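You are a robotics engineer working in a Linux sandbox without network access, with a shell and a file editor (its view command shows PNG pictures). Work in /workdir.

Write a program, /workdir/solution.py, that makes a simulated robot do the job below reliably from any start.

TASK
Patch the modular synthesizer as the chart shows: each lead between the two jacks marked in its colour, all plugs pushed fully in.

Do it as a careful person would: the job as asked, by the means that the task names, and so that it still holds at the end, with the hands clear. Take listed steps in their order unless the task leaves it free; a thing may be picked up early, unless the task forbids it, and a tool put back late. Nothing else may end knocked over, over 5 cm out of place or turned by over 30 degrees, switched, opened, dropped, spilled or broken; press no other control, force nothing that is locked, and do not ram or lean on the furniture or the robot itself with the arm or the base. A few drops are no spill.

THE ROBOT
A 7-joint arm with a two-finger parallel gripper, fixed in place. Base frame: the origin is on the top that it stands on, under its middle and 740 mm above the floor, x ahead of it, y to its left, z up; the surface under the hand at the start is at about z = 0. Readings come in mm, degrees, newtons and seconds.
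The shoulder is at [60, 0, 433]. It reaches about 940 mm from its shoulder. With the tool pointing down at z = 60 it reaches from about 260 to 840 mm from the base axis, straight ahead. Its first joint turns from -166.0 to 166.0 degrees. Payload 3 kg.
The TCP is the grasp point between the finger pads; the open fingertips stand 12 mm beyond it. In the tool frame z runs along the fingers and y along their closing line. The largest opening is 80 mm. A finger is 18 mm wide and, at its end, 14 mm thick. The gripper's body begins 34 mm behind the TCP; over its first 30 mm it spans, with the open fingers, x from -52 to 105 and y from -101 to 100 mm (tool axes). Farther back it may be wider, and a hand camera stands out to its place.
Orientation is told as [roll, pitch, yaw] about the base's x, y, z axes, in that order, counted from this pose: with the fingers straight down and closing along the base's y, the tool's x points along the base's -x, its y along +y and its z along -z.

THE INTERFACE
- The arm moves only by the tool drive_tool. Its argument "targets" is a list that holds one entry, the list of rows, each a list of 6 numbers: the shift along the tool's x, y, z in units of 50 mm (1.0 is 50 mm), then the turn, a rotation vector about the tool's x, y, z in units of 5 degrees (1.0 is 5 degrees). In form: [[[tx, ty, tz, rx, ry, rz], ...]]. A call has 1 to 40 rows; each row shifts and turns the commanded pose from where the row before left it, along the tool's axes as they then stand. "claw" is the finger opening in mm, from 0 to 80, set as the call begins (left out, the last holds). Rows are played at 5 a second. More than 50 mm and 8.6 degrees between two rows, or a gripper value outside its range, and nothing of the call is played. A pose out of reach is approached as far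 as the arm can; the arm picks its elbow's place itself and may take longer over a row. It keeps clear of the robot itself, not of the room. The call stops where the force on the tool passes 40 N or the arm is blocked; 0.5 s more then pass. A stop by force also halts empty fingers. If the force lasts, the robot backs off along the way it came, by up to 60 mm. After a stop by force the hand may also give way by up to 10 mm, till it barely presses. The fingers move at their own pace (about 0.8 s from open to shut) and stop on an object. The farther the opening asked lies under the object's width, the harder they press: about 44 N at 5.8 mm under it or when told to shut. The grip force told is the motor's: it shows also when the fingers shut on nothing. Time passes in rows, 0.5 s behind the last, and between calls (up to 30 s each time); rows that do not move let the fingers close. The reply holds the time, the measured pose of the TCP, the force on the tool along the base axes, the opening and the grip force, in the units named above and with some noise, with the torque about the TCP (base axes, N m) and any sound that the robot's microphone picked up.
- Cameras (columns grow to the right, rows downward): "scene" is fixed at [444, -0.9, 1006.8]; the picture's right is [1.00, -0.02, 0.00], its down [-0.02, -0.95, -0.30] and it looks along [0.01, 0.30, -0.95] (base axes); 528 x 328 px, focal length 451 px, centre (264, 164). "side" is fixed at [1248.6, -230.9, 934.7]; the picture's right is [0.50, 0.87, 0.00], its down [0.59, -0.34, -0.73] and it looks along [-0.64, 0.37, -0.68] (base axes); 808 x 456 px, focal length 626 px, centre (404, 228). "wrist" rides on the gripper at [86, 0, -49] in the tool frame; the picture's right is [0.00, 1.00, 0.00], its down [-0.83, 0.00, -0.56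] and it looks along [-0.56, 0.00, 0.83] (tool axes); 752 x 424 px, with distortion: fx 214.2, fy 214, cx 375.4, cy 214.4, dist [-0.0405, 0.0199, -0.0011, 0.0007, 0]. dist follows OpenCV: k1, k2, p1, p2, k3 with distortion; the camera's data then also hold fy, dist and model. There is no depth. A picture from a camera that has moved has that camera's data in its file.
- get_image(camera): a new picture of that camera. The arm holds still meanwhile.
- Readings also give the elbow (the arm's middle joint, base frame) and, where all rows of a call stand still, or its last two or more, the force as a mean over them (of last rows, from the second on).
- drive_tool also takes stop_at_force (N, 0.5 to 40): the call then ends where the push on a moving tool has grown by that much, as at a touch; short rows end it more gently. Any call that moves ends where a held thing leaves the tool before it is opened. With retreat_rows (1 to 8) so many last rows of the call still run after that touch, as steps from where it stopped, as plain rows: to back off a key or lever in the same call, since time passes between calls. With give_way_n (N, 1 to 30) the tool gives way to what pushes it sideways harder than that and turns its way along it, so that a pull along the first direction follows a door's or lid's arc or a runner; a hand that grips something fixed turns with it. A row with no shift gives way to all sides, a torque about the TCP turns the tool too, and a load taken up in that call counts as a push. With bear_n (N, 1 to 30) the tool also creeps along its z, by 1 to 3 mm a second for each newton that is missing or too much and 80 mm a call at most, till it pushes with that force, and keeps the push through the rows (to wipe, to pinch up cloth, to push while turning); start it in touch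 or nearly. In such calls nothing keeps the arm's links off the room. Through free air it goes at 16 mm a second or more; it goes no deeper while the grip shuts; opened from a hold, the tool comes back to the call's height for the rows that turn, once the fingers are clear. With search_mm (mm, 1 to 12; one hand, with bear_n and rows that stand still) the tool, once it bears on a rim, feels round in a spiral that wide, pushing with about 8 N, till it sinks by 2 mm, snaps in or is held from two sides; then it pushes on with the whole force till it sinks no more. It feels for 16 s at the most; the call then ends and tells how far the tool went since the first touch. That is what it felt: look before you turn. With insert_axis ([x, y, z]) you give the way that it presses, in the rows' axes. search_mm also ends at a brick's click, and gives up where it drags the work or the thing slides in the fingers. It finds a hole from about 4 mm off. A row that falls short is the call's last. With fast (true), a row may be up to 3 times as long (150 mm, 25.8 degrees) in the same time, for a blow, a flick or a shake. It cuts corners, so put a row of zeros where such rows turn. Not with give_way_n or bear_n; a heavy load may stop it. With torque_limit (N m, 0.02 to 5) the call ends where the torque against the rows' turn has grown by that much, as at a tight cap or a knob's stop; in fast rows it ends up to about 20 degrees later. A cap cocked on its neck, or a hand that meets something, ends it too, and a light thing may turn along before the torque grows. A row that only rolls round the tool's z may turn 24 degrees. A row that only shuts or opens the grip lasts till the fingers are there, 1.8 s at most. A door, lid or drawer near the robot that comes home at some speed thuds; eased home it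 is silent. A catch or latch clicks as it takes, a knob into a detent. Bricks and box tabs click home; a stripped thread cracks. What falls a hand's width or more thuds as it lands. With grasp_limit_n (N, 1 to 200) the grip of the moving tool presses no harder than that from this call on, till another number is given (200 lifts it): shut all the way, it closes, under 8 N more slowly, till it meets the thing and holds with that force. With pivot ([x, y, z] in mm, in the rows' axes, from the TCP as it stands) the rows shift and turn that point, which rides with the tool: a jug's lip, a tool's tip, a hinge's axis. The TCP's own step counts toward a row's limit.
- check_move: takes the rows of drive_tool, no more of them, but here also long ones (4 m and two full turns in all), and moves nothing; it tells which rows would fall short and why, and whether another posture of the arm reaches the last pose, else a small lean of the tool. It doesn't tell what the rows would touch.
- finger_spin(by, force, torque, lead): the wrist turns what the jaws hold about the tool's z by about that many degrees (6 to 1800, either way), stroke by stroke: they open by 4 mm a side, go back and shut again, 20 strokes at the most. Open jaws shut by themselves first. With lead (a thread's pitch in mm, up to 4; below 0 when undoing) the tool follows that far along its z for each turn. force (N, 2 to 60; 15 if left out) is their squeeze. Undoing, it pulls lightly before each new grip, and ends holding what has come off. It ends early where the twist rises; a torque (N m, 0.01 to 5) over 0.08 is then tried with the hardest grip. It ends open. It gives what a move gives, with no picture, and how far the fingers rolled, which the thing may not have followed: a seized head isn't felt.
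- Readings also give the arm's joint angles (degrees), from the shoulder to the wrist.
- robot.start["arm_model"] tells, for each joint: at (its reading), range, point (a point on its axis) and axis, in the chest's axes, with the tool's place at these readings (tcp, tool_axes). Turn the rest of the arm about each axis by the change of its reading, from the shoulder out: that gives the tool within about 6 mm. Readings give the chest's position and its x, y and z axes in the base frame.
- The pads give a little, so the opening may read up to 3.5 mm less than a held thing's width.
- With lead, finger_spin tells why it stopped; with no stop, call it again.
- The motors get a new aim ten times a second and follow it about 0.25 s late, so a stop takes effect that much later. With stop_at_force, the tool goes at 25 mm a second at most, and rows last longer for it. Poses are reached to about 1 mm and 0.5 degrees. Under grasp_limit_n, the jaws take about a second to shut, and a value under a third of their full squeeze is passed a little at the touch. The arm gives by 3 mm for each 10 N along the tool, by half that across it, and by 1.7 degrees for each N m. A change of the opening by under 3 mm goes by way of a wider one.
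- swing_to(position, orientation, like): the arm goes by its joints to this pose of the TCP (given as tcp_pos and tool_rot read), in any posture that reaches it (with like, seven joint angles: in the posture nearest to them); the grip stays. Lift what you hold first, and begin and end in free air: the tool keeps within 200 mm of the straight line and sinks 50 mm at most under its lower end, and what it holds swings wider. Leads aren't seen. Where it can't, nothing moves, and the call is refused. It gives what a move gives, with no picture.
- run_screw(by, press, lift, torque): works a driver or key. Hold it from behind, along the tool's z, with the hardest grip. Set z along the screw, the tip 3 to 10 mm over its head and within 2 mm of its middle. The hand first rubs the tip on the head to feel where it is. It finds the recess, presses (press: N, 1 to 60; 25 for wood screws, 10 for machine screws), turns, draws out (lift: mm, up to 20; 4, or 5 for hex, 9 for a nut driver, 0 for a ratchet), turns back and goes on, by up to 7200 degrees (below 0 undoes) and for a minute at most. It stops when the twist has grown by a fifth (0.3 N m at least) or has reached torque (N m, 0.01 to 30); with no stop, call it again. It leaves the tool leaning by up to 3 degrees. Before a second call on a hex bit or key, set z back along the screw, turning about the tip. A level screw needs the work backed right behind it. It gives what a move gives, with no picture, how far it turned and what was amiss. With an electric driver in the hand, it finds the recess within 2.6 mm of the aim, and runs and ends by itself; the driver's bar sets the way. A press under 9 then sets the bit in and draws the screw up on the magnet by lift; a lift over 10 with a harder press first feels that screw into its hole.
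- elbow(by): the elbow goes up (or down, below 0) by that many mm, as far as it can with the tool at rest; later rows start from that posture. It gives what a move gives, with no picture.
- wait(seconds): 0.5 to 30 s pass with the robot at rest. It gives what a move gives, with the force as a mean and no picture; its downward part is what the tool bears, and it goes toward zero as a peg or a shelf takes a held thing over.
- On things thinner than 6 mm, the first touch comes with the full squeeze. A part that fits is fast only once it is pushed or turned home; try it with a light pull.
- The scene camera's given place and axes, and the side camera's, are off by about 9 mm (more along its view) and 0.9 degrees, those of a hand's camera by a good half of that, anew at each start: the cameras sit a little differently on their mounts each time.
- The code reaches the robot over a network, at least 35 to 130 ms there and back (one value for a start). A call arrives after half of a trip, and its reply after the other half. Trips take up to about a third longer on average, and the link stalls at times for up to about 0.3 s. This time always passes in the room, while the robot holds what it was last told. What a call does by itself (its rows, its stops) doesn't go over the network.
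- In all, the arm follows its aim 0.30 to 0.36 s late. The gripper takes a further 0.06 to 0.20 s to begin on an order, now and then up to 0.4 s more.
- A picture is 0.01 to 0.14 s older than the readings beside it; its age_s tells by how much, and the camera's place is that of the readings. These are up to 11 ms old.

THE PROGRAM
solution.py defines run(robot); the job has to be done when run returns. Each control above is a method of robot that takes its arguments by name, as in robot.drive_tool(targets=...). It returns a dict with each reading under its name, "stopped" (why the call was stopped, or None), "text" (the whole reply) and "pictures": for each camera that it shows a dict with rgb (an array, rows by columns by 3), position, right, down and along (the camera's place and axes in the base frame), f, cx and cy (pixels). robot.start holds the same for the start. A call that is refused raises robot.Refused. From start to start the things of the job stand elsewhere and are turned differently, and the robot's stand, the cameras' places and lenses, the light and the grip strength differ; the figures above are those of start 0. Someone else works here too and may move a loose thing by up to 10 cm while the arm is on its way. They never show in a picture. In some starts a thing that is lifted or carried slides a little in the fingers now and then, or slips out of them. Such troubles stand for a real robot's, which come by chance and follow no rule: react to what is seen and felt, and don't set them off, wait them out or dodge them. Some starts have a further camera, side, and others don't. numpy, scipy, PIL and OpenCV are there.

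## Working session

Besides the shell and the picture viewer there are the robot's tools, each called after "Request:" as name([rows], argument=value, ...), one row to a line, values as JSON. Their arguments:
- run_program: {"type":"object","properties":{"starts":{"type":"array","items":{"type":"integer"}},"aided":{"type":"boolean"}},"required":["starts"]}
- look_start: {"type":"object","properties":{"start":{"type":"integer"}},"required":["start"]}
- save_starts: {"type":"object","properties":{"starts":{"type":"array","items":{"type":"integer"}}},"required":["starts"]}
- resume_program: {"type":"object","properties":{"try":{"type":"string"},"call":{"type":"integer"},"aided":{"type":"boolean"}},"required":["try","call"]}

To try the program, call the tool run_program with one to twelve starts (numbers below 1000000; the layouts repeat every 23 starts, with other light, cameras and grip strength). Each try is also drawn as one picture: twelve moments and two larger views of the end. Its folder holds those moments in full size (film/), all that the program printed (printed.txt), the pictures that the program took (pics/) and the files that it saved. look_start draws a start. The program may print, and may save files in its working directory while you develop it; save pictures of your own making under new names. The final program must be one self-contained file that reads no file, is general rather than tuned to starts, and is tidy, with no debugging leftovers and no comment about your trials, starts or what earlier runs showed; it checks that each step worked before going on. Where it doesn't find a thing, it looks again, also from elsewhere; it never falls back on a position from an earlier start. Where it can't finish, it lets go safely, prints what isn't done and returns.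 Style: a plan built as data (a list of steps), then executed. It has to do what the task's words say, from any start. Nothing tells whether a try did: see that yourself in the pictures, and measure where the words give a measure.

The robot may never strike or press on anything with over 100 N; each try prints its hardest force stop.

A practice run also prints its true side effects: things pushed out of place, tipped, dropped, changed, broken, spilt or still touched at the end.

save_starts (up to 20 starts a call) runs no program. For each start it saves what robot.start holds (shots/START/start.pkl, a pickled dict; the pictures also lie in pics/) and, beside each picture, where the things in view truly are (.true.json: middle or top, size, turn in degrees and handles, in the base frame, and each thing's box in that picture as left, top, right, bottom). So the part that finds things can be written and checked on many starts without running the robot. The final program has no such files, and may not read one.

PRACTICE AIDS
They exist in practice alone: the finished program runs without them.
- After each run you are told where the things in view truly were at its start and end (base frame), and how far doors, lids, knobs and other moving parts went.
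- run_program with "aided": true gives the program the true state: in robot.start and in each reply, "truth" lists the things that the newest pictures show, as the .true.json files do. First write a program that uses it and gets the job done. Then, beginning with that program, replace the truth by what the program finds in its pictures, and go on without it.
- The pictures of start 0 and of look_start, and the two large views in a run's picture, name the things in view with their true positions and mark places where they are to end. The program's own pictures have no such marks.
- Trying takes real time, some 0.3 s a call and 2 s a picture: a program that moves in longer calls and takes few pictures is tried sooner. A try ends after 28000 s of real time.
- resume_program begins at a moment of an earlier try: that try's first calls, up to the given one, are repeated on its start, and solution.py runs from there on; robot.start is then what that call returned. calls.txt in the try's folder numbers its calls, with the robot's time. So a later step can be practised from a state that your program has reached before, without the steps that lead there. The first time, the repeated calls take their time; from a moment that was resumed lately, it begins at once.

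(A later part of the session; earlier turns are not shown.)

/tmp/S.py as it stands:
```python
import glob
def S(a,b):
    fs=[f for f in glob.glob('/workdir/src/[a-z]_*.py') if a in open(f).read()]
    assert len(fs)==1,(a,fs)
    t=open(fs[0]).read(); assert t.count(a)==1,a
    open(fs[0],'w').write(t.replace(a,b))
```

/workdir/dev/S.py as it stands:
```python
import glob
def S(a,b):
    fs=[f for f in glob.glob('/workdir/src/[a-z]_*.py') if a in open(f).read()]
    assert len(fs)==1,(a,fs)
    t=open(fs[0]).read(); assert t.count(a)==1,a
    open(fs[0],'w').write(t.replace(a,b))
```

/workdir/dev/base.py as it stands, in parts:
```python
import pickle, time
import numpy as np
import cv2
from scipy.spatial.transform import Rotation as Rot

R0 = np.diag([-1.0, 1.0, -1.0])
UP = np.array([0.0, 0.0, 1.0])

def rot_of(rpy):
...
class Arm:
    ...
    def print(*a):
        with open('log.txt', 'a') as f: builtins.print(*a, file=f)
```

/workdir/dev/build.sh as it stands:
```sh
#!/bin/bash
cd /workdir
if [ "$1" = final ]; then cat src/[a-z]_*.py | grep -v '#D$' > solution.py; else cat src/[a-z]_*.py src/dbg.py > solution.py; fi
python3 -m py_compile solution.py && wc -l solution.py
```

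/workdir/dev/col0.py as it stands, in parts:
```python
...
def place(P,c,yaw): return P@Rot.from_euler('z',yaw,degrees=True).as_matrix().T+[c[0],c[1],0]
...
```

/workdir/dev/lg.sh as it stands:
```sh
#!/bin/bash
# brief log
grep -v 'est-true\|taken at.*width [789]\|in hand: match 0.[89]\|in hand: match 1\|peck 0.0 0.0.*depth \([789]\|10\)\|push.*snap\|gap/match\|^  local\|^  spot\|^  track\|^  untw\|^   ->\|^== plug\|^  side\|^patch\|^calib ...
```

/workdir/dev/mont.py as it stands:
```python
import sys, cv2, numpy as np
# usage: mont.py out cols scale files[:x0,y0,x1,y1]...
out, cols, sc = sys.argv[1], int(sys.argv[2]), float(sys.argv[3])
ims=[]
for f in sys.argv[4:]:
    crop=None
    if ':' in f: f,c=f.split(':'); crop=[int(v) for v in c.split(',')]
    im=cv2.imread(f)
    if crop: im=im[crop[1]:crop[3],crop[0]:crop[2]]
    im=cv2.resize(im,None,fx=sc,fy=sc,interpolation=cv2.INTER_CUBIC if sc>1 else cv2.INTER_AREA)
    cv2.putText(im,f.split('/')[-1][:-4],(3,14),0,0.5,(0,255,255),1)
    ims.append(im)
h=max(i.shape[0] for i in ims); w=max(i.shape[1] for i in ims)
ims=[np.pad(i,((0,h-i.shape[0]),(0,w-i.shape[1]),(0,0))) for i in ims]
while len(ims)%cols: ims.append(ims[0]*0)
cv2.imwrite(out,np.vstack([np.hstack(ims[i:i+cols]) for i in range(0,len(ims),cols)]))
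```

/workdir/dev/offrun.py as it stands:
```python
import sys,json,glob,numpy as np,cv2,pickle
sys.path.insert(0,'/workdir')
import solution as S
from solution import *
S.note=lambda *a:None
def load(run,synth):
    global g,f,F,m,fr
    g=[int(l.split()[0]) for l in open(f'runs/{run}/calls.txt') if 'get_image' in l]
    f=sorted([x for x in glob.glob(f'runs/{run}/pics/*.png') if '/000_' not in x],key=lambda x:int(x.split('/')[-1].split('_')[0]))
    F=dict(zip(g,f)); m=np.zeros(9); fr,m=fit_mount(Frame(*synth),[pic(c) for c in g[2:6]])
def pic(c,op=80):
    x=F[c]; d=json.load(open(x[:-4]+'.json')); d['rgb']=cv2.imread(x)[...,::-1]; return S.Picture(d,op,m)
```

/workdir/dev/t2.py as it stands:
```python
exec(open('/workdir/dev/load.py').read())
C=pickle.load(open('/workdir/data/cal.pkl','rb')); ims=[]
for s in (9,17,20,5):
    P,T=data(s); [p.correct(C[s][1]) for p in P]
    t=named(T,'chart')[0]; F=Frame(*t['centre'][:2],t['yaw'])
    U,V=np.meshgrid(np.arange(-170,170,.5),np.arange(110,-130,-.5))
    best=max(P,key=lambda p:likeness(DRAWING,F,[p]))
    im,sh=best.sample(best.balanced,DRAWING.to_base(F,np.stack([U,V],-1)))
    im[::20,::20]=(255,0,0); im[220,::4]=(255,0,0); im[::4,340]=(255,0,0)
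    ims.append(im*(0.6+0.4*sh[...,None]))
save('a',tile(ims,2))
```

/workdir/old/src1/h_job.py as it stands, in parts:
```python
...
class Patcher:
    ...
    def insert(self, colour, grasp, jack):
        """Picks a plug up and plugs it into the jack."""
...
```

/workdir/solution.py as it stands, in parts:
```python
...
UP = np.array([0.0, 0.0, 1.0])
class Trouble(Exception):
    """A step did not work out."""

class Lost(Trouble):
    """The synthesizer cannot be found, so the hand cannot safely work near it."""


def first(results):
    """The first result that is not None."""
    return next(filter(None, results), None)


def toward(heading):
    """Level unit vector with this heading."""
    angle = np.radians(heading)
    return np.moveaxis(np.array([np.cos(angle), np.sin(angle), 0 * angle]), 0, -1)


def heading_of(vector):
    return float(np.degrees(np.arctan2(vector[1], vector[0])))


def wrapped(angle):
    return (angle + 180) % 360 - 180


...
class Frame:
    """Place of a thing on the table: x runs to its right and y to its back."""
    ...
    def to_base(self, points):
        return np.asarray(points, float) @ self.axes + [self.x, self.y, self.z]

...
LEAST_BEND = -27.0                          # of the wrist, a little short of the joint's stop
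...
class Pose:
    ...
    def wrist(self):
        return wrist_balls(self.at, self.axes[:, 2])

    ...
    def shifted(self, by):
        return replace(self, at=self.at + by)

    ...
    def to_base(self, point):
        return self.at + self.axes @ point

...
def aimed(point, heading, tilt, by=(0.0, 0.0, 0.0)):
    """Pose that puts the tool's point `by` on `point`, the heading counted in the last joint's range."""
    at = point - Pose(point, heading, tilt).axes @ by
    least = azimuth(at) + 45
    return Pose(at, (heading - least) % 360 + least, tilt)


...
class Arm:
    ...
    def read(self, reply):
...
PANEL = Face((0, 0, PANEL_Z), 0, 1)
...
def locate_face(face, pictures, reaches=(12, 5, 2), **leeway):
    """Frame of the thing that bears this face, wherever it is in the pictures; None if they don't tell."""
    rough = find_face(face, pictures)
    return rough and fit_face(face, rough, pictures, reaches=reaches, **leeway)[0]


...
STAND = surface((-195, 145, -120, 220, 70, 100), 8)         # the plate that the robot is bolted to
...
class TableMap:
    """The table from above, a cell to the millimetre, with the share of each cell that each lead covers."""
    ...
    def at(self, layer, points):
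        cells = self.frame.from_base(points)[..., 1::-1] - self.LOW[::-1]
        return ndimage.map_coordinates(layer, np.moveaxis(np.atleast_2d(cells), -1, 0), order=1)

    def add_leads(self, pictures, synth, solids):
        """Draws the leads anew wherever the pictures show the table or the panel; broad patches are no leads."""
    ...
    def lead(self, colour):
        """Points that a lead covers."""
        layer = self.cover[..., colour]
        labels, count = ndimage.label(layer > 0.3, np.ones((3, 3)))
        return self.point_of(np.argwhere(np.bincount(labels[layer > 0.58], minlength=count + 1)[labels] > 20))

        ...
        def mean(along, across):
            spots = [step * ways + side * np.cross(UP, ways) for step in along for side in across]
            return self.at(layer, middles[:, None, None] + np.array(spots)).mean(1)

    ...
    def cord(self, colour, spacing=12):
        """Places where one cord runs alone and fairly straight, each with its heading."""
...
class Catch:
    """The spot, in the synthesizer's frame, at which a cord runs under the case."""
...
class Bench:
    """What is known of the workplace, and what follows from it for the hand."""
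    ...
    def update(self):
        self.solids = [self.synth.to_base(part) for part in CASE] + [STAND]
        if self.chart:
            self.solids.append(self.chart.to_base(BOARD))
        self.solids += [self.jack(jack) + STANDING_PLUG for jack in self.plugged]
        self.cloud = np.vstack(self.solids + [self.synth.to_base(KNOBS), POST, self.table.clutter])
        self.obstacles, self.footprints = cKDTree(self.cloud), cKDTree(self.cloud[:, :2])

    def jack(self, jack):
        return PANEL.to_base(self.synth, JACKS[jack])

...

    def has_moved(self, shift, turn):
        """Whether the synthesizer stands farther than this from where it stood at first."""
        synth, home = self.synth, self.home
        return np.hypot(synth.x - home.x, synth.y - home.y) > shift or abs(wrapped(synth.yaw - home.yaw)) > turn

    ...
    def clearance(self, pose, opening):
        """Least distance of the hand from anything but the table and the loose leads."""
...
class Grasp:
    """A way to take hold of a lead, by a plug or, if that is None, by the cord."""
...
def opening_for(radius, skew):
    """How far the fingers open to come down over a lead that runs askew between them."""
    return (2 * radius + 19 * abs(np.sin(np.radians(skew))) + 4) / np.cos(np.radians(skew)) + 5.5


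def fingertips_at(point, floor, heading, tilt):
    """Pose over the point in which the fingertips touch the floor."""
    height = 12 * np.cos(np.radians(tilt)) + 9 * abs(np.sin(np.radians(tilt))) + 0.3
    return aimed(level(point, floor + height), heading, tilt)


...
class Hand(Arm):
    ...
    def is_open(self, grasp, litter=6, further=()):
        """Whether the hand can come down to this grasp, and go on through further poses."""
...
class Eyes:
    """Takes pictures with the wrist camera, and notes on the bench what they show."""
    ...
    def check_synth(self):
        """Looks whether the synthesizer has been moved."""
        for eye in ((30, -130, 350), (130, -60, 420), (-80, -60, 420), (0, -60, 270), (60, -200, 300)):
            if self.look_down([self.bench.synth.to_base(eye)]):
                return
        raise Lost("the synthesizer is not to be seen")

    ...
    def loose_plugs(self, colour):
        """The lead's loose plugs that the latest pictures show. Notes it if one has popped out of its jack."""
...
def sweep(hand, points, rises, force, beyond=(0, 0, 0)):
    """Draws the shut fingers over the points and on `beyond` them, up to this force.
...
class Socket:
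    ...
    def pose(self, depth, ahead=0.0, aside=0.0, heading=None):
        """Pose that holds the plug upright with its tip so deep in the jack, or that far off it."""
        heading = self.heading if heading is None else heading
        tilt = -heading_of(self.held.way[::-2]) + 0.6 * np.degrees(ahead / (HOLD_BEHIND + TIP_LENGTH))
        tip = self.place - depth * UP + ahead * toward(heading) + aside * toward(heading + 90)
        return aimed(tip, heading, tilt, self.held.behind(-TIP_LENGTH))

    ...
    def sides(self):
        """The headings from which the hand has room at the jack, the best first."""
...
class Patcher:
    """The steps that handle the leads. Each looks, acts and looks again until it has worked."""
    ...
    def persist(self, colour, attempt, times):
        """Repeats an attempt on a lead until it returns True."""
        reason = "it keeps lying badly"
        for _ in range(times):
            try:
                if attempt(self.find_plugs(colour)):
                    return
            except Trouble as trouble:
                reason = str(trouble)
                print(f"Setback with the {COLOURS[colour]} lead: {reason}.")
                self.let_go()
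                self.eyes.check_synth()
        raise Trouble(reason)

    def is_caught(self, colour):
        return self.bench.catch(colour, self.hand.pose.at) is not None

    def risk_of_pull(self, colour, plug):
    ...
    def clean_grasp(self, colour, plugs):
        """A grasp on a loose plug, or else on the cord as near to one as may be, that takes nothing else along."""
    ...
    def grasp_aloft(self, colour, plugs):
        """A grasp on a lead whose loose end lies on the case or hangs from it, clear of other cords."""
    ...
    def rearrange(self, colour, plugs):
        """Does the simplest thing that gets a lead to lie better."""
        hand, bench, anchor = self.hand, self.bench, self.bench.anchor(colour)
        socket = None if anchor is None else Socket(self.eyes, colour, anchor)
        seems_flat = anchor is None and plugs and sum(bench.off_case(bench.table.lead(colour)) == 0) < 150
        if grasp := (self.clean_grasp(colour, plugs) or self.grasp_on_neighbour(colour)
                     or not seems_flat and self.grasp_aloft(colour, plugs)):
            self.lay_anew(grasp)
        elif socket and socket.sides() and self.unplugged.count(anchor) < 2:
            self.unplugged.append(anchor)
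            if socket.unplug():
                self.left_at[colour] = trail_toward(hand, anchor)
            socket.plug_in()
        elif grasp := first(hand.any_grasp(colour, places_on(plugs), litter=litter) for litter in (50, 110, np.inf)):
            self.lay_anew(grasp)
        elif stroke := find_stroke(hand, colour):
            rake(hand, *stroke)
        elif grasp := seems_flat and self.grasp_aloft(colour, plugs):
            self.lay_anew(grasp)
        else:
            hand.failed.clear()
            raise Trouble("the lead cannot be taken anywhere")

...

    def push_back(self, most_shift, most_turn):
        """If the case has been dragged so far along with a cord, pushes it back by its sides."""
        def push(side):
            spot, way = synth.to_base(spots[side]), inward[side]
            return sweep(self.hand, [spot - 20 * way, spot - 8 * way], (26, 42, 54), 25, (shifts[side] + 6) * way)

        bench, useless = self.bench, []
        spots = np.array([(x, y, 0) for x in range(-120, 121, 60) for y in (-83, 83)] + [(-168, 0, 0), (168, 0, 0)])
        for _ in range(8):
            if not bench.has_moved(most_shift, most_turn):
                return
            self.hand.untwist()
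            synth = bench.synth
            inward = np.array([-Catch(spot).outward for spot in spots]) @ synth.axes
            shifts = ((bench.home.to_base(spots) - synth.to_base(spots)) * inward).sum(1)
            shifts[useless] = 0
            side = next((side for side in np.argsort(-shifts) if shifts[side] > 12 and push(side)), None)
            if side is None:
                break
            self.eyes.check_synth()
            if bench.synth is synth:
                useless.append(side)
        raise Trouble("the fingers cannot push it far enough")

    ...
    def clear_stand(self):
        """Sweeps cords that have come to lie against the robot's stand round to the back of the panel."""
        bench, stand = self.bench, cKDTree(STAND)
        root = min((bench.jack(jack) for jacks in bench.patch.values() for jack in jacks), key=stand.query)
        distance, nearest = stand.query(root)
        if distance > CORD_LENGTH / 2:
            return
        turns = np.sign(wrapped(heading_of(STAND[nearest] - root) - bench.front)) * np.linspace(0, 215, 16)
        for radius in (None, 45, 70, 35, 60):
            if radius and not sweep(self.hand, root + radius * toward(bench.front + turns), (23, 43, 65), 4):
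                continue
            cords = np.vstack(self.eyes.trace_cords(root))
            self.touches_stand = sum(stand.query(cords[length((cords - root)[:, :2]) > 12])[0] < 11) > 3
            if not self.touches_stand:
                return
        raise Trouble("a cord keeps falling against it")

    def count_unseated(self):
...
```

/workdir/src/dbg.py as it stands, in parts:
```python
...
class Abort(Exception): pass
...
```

View /workdir/v/a.png

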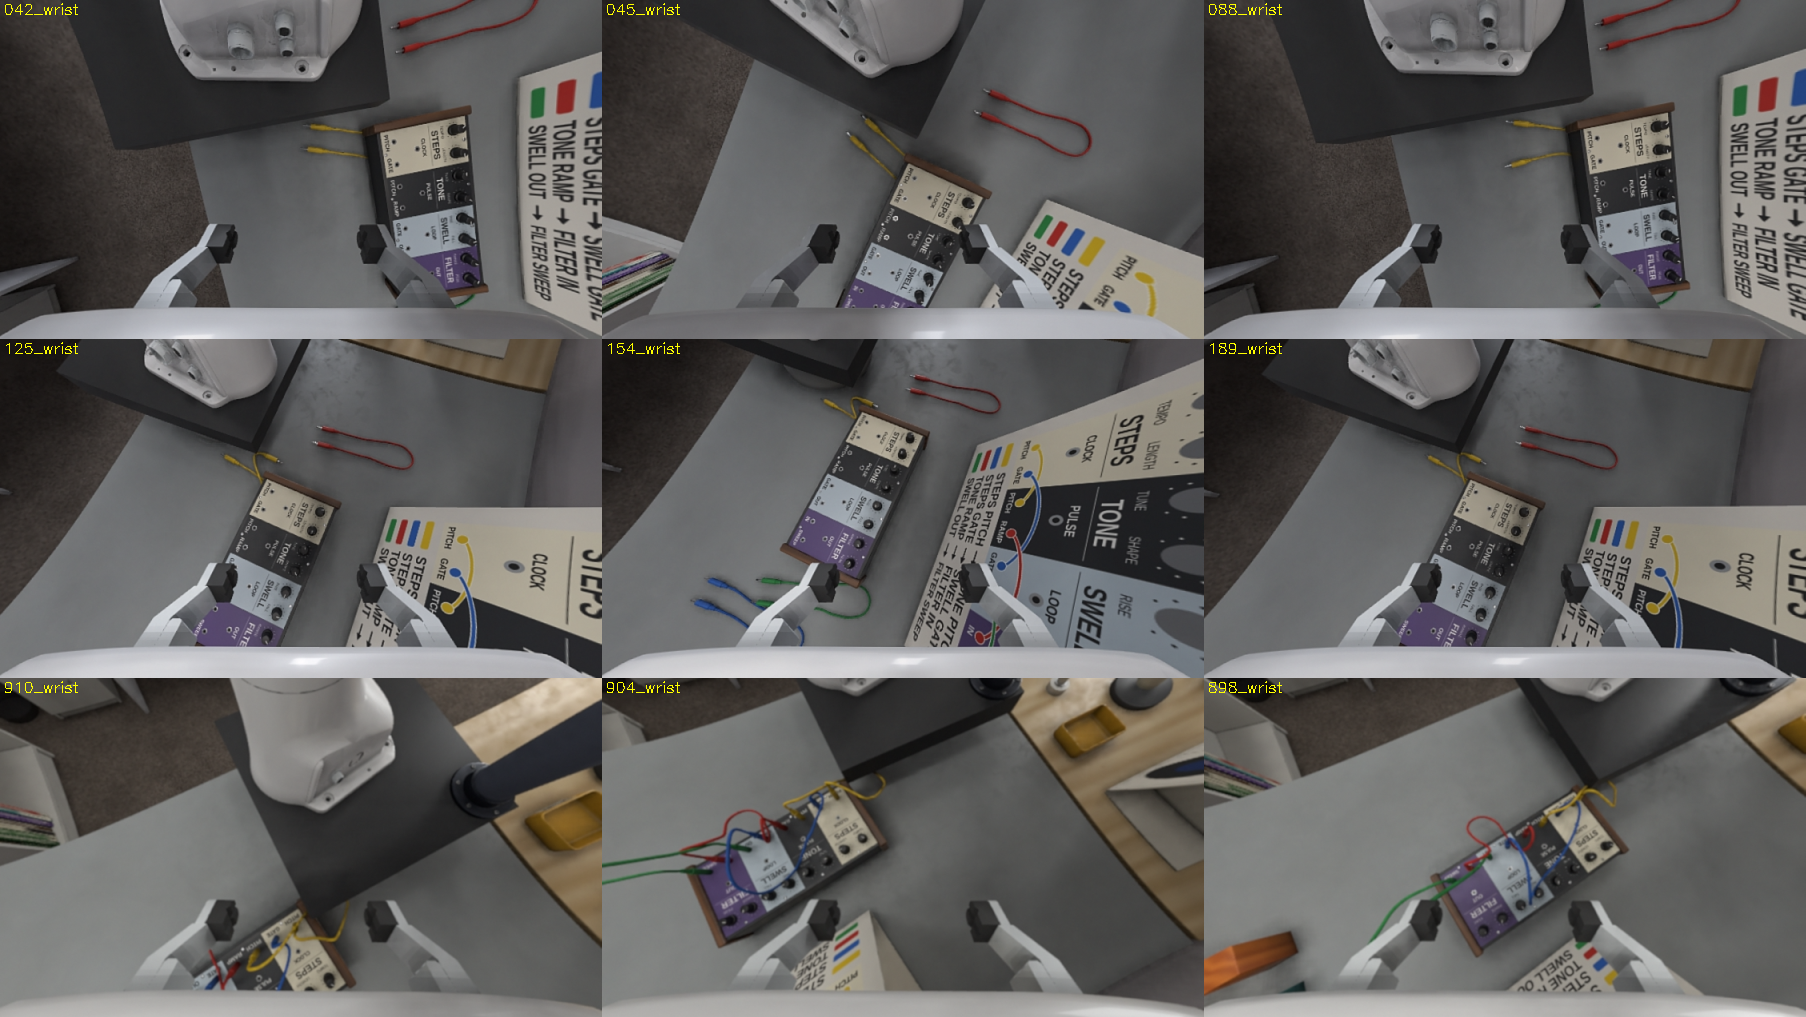

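```bash
cd /workdir && dev/build.sh >/dev/null; cp solution.py /tmp/dbgsol.py; cat > /tmp/t.py <<'EOF'
import sys,time; sys.path.insert(0,'dev')
import offrun as O
from offrun import *
from multiprocessing import Pool
class H(Hand):
    def __init__(s,b): s.bench=b; s.failed=[]; s.tied_to=None; s.pose=aimed(np.array([200,-300,300.]),120,0); s.snaps=0
    def reaches(s,p): return True
def mk(v,pl=()):
    b=Bench(); b.synth=Frame(*v); b.table=TableMap(b.synth); b.plugged=set(pl); b.patch={0:[0,2],1:[1,4],2:[3,6],3:[5,7]}; b.update(); return b
def feas(h,points,rises):
    for rise, tilt, heading in product(rises, (0, 20, 35), range(0, 360, 15)):
        st = Grasp(0, aimed(points[0] + rise * UP, heading, tilt), 0, heading)
        if h.is_open(st, np.inf, [st.pose.shifted(p - points[0]) for p in points]): return rise,tilt,heading
def a(d):
    b=mk((f.x,f.y,f.yaw)); b.table.add_leads(P,b.synth,b.solids); h=H(b); e=Eyes(h); e.pictures=P; plugs=e.loose_plugs(0)
    b.synth=Frame(f.x+d[0],f.y+d[1],f.yaw+d[2]); b.update()
    p=Patcher.__new__(Patcher); p.bench=b; p.hand=h; p.jams=[]
    g=p.clean_grasp(0,plugs)
    fine=None
    for pt,hd in b.table.cord(0):
        for tilt,heading in product((30,38,43,47),range(0,360,6)):
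            sk=min(abs(wrapped(heading-hd)),abs(wrapped(heading-hd+180)))
            if sk<60:
                G=Grasp(0,fingertips_at(pt,0,heading,tilt),opening_for(2,sk),hd)
                if G.pose.bend>LEAST_BEND and G.pose.stretch>225:
                    c=b.clearance(G.pose,G.opening)
                    if not fine or c>fine[0]: fine=(round(c,1),pt.round(),tilt,heading,round(sk))
    return d,g and (g.pose.at.round(),round(g.pose.heading),g.pose.tilt),fine
def c(v):
    b=mk(v,range(8)); h=H(b); root=b.jack(0); st=cKDTree(STAND); d,n=st.query(root)
    sg=np.sign(wrapped(heading_of(STAND[n]-root)-b.front)); out=[]
    for lo in (0,70,110):
        turns=sg*np.linspace(lo,215,10)
        out.append((lo,[(r,feas(h,root+r*toward(b.front+turns),(23,43,65))) for r in (45,35,22)]))
    return v,round(d),out
O.load('061_start432',(221,-304,-89))
C=[k for k,x in O.F.items() if x.split('/')[-1][:3] in('122','125')]; P=[pic(k) for k in C]; f=locate_face(PANEL,P); print(f)
with Pool(4) as pool:
    r1=pool.map_async(a,[(0,0,0),(20,0,0),(0,-30,0),(18,0,-10)]); r2=pool.map_async(c,[(291,281,6.3),(297,299,15)])
    for r in r1.get(100)+r2.get(100): print(r)
spots = np.array([(x, y, 0) for x in range(-120, 121, 60) for y in (-83, 83)] + [(-168, 0, 0), (168, 0, 0),(-168,45,0)])
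for v,pl in (((f.x,f.y,f.yaw),()),((291,281,6.3),range(8))):
    b=mk(v,pl); h=H(b)
    print([(s[:2].tolist(),bool(feas(h,[b.synth.to_base(s+k*Catch(s).outward) for k in (20,8)],(26,42,54)))) for s in spots[[0,2,4,6,8,10,12]]])
EOF
timeout 170 python3 /tmp/t.py; cp old/final14.py solution.py
```

```text
Frame(x=np.float64(234.55181778599157), y=np.float64(-305.21193764964164), yaw=np.float64(-92.77953813021611), z=np.float64(-0.5037482914764743))
((0, 0, 0), None, (np.float64(-9.0), array([ 159., -181.,    0.]), 38, 42, 32))
((20, 0, 0), None, (np.float64(-4.9), array([ 156., -190.,    0.]), 47, 30, 53))
((0, -30, 0), None, (np.float64(-9.2), array([ 156., -190.,    0.]), 30, 42, 41))
((18, 0, -10), None, (np.float64(-4.9), array([ 156., -190.,    0.]), 43, 30, 53))
((291, 281, 6.3), 34, [(0, [(45, None), (35, None), (22, (65, 20, 210))]), (70, [(45, None), (35, None), (22, (65, 20, 210))]), (110, [(45, (65, 20, 210)), (35, (65, 20, 195)), (22, (65, 20, 195))])])
((297, 299, 15), 49, [(0, [(45, (65, 20, 195)), (35, (65, 20, 195)), (22, (65, 20, 180))]), (70, [(45, None), (35, (65, 20, 210)), (22, (43, 35, 165))]), (110, [(45, (65, 20, 195)), (35, (65, 20, 195)), (22, (43, 35, 150))])])
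[([-120, -83], True), ([-60, -83], True), ([0, -83], True), ([60, -83], True), ([120, -83], True), ([-168, 0], True), ([-168, 45], True)]
[([-120, -83], False), ([-60, -83], True), ([0, -83], True), ([60, -83], True), ([120, -83], True), ([-168, 0], True), ([-168, 45], True)]
```

```bash
cd /workdir && cat > /tmp/e.py <<'EOF'
exec(open('/workdir/dev/S.py').read())
S('''class Lost(Trouble):
''','''class OutOfReach(Trouble):
    """The fingers cannot get at a lead."""


class Lost(Trouble):
''')
S('''    def has_moved(self, shift, turn):
        """Whether the synthesizer stands farther than this from where it stood at first."""
        synth, home = self.synth, self.home
''','''    def has_moved(self, shift, turn, home=None):
        """Whether the synthesizer stands farther than this from a place, or else from where it stood at first."""
        synth, home = self.synth, home or self.home
''')
S('''        reason = "it keeps lying badly"
''','''        reason, out_of_reach = "it keeps lying badly", 0
''')
S('''                self.eyes.check_synth()
        raise Trouble(reason)
''','''                self.eyes.check_synth()
                out_of_reach += isinstance(trouble, OutOfReach)
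                if out_of_reach == 3:
                    break
        raise Trouble(reason)
''')
S('''        elif grasp := seems_flat and self.grasp_aloft(colour, plugs):
''','''        elif self.is_caught(colour) and not bench.has_moved(45, 25):
            self.push_off(colour)
        elif grasp := seems_flat and self.grasp_aloft(colour, plugs):
''')
S('raise Trouble("the lead cannot be taken anywhere")','raise OutOfReach("the lead cannot be taken anywhere")')
S('''    def push_back(self, most_shift, most_turn):
        """If the case has been dragged so far along with a cord, pushes it back by its sides."""
''','''    def push_back(self, most_shift, most_turn):
        """Puts the case back if it stands this far out of its place."""
        self.push_to(self.bench.home, most_shift, most_turn)

    def push_off(self, colour):
        """Makes room for the fingers by pushing the case away from a lead that is caught under it."""
        synth = self.bench.synth
        x, y, _ = 55 * toward(heading_of(synth.to_base((0, 0, 0)) - self.bench.table.lead(colour).mean(0)))
        self.push_to(replace(synth, x=synth.x + x, y=synth.y + y), 22, 15)

    def push_to(self, goal, most_shift, most_turn):
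        """Pushes the case by its sides until it stands so near the goal."""
''')
S('''            if not bench.has_moved(most_shift, most_turn):
''','''            if not bench.has_moved(most_shift, most_turn, goal):
''')
S('((bench.home.to_base(spots) - synth','((goal.to_base(spots) - synth')
S('''        for radius in (None, 45, 70, 35, 60):
            if radius and not sweep(self.hand, root + radius * toward(bench.front + turns), (23, 43, 65), 4):
''','''        for radius, start in ((None, 0), (45, 0), (70, 0), (35, 0), (60, 0), (22, 0), (45, 8)):
            if radius and not sweep(self.hand, root + radius * toward(bench.front + turns[start:]), (23, 43, 65), 4):
''')
S('''        raise Trouble("a cord keeps falling against it")
''','''        self.push_back(10, 5)
        raise Trouble("a cord keeps falling against it")
''')
EOF
python3 /tmp/e.py && dev/build.sh && sed -n '85,110p' runs/061_start432/calls.txt | awk '{printf "%s:%s:%s ", $1,$2,substr($4,1,2)}' && cat >> solution.py <<'EOF'
def _stop(self): raise Abort()
Patcher.plan_plugging=_stop
_pf=Patcher.plan_freeing
Patcher.plan_freeing=lambda s:[x for x in _pf(s) if 'yellow' in x.name]
_fp=Patcher.find_plugs
def _f(s,c):
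    if CALLS[0]>190: raise Abort()
    return _fp(s,c)
Patcher.find_plugs=_f; LIMIT=3
EOF
```

```text
2343 solution.py
85:138.6:dr 86:141.4:dr 87:143.9:dr 88:145.8:dr 89:147.8:dr 90:147.8:ch 91:150.2:dr 92:150.3:ge 93:150.8:ch 94:153.1:dr 95:153.2:ge 96:153.3:ch 97:155.6:dr 98:155.7:ge 99:185.8:ch 100:188.5:dr 101:188.6:ge 102:188.7:ch 103:190.8:dr 104:190.9:ge 105:191.1:ch 106:193.2:dr 107:193.3:ge 108:193.4:ch 109:195.5:dr 110:195.6:ge 
```

Request:
resume_program(try="061_start432", call=103)

```text
start 432: the program ran to its end; ended at 587 s after 184 calls; force stops 0; side effects: none; picture: runs/062_start432/film.png
truly, at the start (base frame, mm): yellow patch lead middle [171.0, -187.0, 2.0]; yellow plug middle [67.0, -135.0, 5.0], turned 73.0 degrees; yellow plug middle [55.0, -173.0, 5.0], turned 73.0 degrees; blue patch lead middle [154.0, -597.0, 2.0]; blue plug middle [39.0, -566.0, 5.0], turned 91.0 degrees; blue plug middle [40.0, -606.0, 5.0], turned 91.0 degrees; red patch lead middle [357.0, -1.0, 2.0]; red plug middle [240.0, 7.0, 5.0], turned 96.0 degrees; red plug middle [244.0, -32.0, 5.0], turned 96.0 degrees; green patch lead middle [247.0, -515.0, 2.0]; green plug middle [131.0, -527.0, 5.0], turned 106.0 degrees; green plug middle [142.0, -566.0, 5.0], turned 106.0 degrees; modular synthesizer middle [221.0, -304.0, 34.0], turned -89.0 degrees
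truly, at the end (base frame, mm): yellow patch lead middle [166.0, -211.0, 5.0]; yellow plug middle [84.0, -132.0, 5.0], turned 58.0 degrees; yellow plug middle [151.0, -147.0, 5.0], turned 103.0 degrees; blue patch lead middle [154.0, -597.0, 2.0]; blue plug middle [39.0, -566.0, 5.0], turned 91.0 degrees; blue plug middle [40.0, -606.0, 5.0], turned 91.0 degrees; red patch lead middle [357.0, -1.0, 2.0]; red plug middle [240.0, 7.0, 5.0], turned 96.0 degrees; red plug middle [244.0, -32.0, 5.0], turned 96.0 degrees; green patch lead middle [250.0, -558.0, 2.0]; green plug middle [130.0, -537.0, 5.0], turned 81.0 degrees; green plug middle [142.0, -566.0, 5.0], turned 106.0 degrees; brown block middle [342.0, -760.0, 60.0], turned -86.0 degrees; modular synthesizer middle [259.0, -383.0, 34.0], turned -82.0 degrees; teal block middle [252.0, -760.0, 45.0], turned -91.0 degrees; orange block middle [162.0, -760.0, 30.0], turned -85.0 degrees
Setback with the yellow lead: the lead cannot be taken anywhere.
Setback with the yellow lead: the lead cannot be taken anywhere.
```

```bash
cd /workdir; dev/lg.sh 062_start432 150
```

```text
yellow open [0,2] [([-200,-107,0],-5,-11)] t=240 c39 map01
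 PUSH [-168 0 0] 44.526609366545415
 SWEEP 26 20 240 3.8023091502785555 [ 0.6 12.4 -0.6] None 
 synth moved [ -3.9 -43 -1.5] 0.89
 PUSH [120 -83 0] 37.24509112199133
 SWEEP 26 0 0 3.4470789257779724 [-8 0.8 4.2] None 
 synth moved [15.6 5.1 8.1] 1.00
 full survey
yellow open [0,2] [([-240,-68,6],179,0),([-223,-176,7],-9,0)] t=346 c82 map02
 PUSH [-168 0 0] 49.703014826598874
 SWEEP 42 20 90 5.815234917345634 [-0.4 14.7 3.8] None 
 synth moved [ -2.5 -44.6 -2.6] 0.88
 PUSH [120 -83 0] 34.724027642869004
 SWEEP 26 0 0 5.435888377265634 [-10.6 -3.5 2.9] None 
 synth moved [14.7 5.2 6.7] 1.00
yellow open [0,2] [([-248,-65,4],-174,-2),([-278,-147,3],-40,-3)] t=426 c108 map03
 ALOFT air04
 TROUBLE the lead cannot be taken anywhere t=471 c126
yellow open [0,2] [([-248,-65,6],-174,0),([-277,-147,6],-40,0)] t=485 c137 map05
 ALOFT air06
 TROUBLE the lead cannot be taken anywhere t=529 c155
yellow open [0,2] [([-277,-147,5],-40,0),([-248,-65,6],-173,-3)] t=542 c166 map07
 ALOFT air08
 TROUBLE the lead cannot be taken anywhere t=587 c184
ABORTED
END [] t=587 c184 cpu 172
```

```bash
cd /workdir && A=($(ls runs/062_start432/pics/*wrist.png | sort -t/ -k4 -n)); python3 dev/mont.py v/a.png 3 0.8 ${A[-2]} ${A[-9]} runs/062_start432/map07.png; dev/build.sh >/dev/null; python3 - <<'EOF'
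t=open('/tmp/t.py').read()
t=t[:t.index("O.load(")]+'''
import pickle
O.m=pickle.load(open('runs/062_start432/state.pkl','rb'))['mount']
fs=sorted(glob.glob('runs/062_start432/pics/*wrist.png'),key=lambda x:int(x.split('/')[-1].split('_')[0]))
O.F=dict(enumerate(fs)); P=[pic(len(fs)-k) for k in (8,9)]; f=Frame(259,-383,-82)
with Pool(3) as pool:
    for r in pool.map(a,[(0,0,0),(30,0,0),(15,0,-15)]): print(r)
'''
open('/tmp/t2.py','w').write(t)
EOF
timeout 60 python3 /tmp/t2.py; cp old/final14.py solution.py
```

```text
((0, 0, 0), None, (np.float64(-3.5), array([ 155., -179.,    0.]), 30, 144, 3))
((30, 0, 0), None, (np.float64(6.7), array([ 141., -190.,    0.]), 30, 108, 31))
((15, 0, -15), None, (np.float64(11.6), array([ 141., -190.,    0.]), 30, 126, 13))
```

View /workdir/v/a.png

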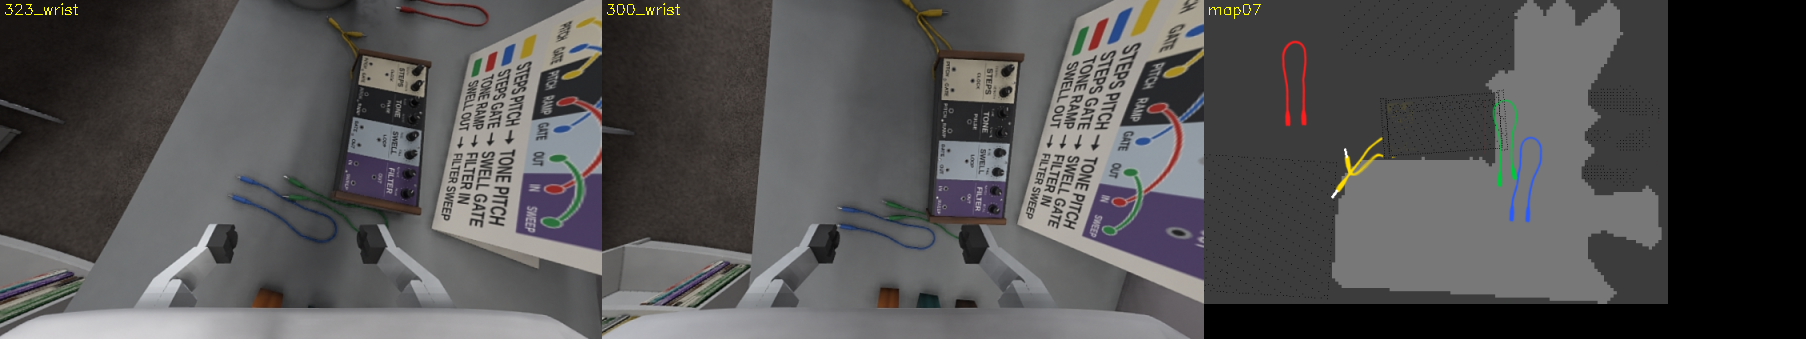

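```bash
cd /workdir && rm -rf src && cp -r old/src14 src && cat > /tmp/e.py <<'EOF'
exec(open('/workdir/dev/S.py').read())
S('''class Lost(Trouble):
''','''class OutOfReach(Trouble):
    """The fingers cannot get at a lead."""


class Lost(Trouble):
''')
S('''        reason = "it keeps lying badly"
''','''        reason, out_of_reach = "it keeps lying badly", 0
''')
S('''                self.eyes.check_synth()
        raise Trouble(reason)
''','''                self.eyes.check_synth()
                out_of_reach += isinstance(trouble, OutOfReach)
                if out_of_reach == 4:
                    break
        raise Trouble(reason)
''')
S('raise Trouble("the lead cannot be taken anywhere")','raise OutOfReach("the lead cannot be taken anywhere")')
S('''        for radius in (None, 45, 70, 35, 60):
            if radius and not sweep(self.hand, root + radius * toward(bench.front + turns), (23, 43, 65), 4):
''','''        for radius, start in ((None, 0), (45, 0), (70, 0), (35, 0), (60, 0), (22, 0), (45, 8)):
            if radius and not sweep(self.hand, root + radius * toward(bench.front + turns[start:]), (23, 43, 65), 4):
''')
S('''        raise Trouble("a cord keeps falling against it")
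''','''        self.push_back(10, 5)
        raise Trouble("a cord keeps falling against it")
''')
EOF
python3 /tmp/e.py && dev/build.sh final && awk 'length>120' solution.py; grep -nE 'note\(|TRUTH|#D|pickle|SHARE|FORCE|trace\b' solution.py; python3 -c "import solution"; cp solution.py old/final15.py; cp -r src old/src15; diff old/final14.py old/final15.py
```

```text
2220 solution.py
25a26,29
> class OutOfReach(Trouble):
>     """The fingers cannot get at a lead."""
> 
> 
1899c1903
<         reason = "it keeps lying badly"
---
>         reason, out_of_reach = "it keeps lying badly", 0
1908a1913,1915
>                 out_of_reach += isinstance(trouble, OutOfReach)
>                 if out_of_reach == 4:
>                     break
1994c2001
<             raise Trouble("the lead cannot be taken anywhere")
---
>             raise OutOfReach("the lead cannot be taken anywhere")
2094,2095c2101,2102
<         for radius in (None, 45, 70, 35, 60):
<             if radius and not sweep(self.hand, root + radius * toward(bench.front + turns), (23, 43, 65), 4):
---
>         for radius, start in ((None, 0), (45, 0), (70, 0), (35, 0), (60, 0), (22, 0), (45, 8)):
>             if radius and not sweep(self.hand, root + radius * toward(bench.front + turns[start:]), (23, 43, 65), 4):
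2100a2108
>         self.push_back(10, 5)
```

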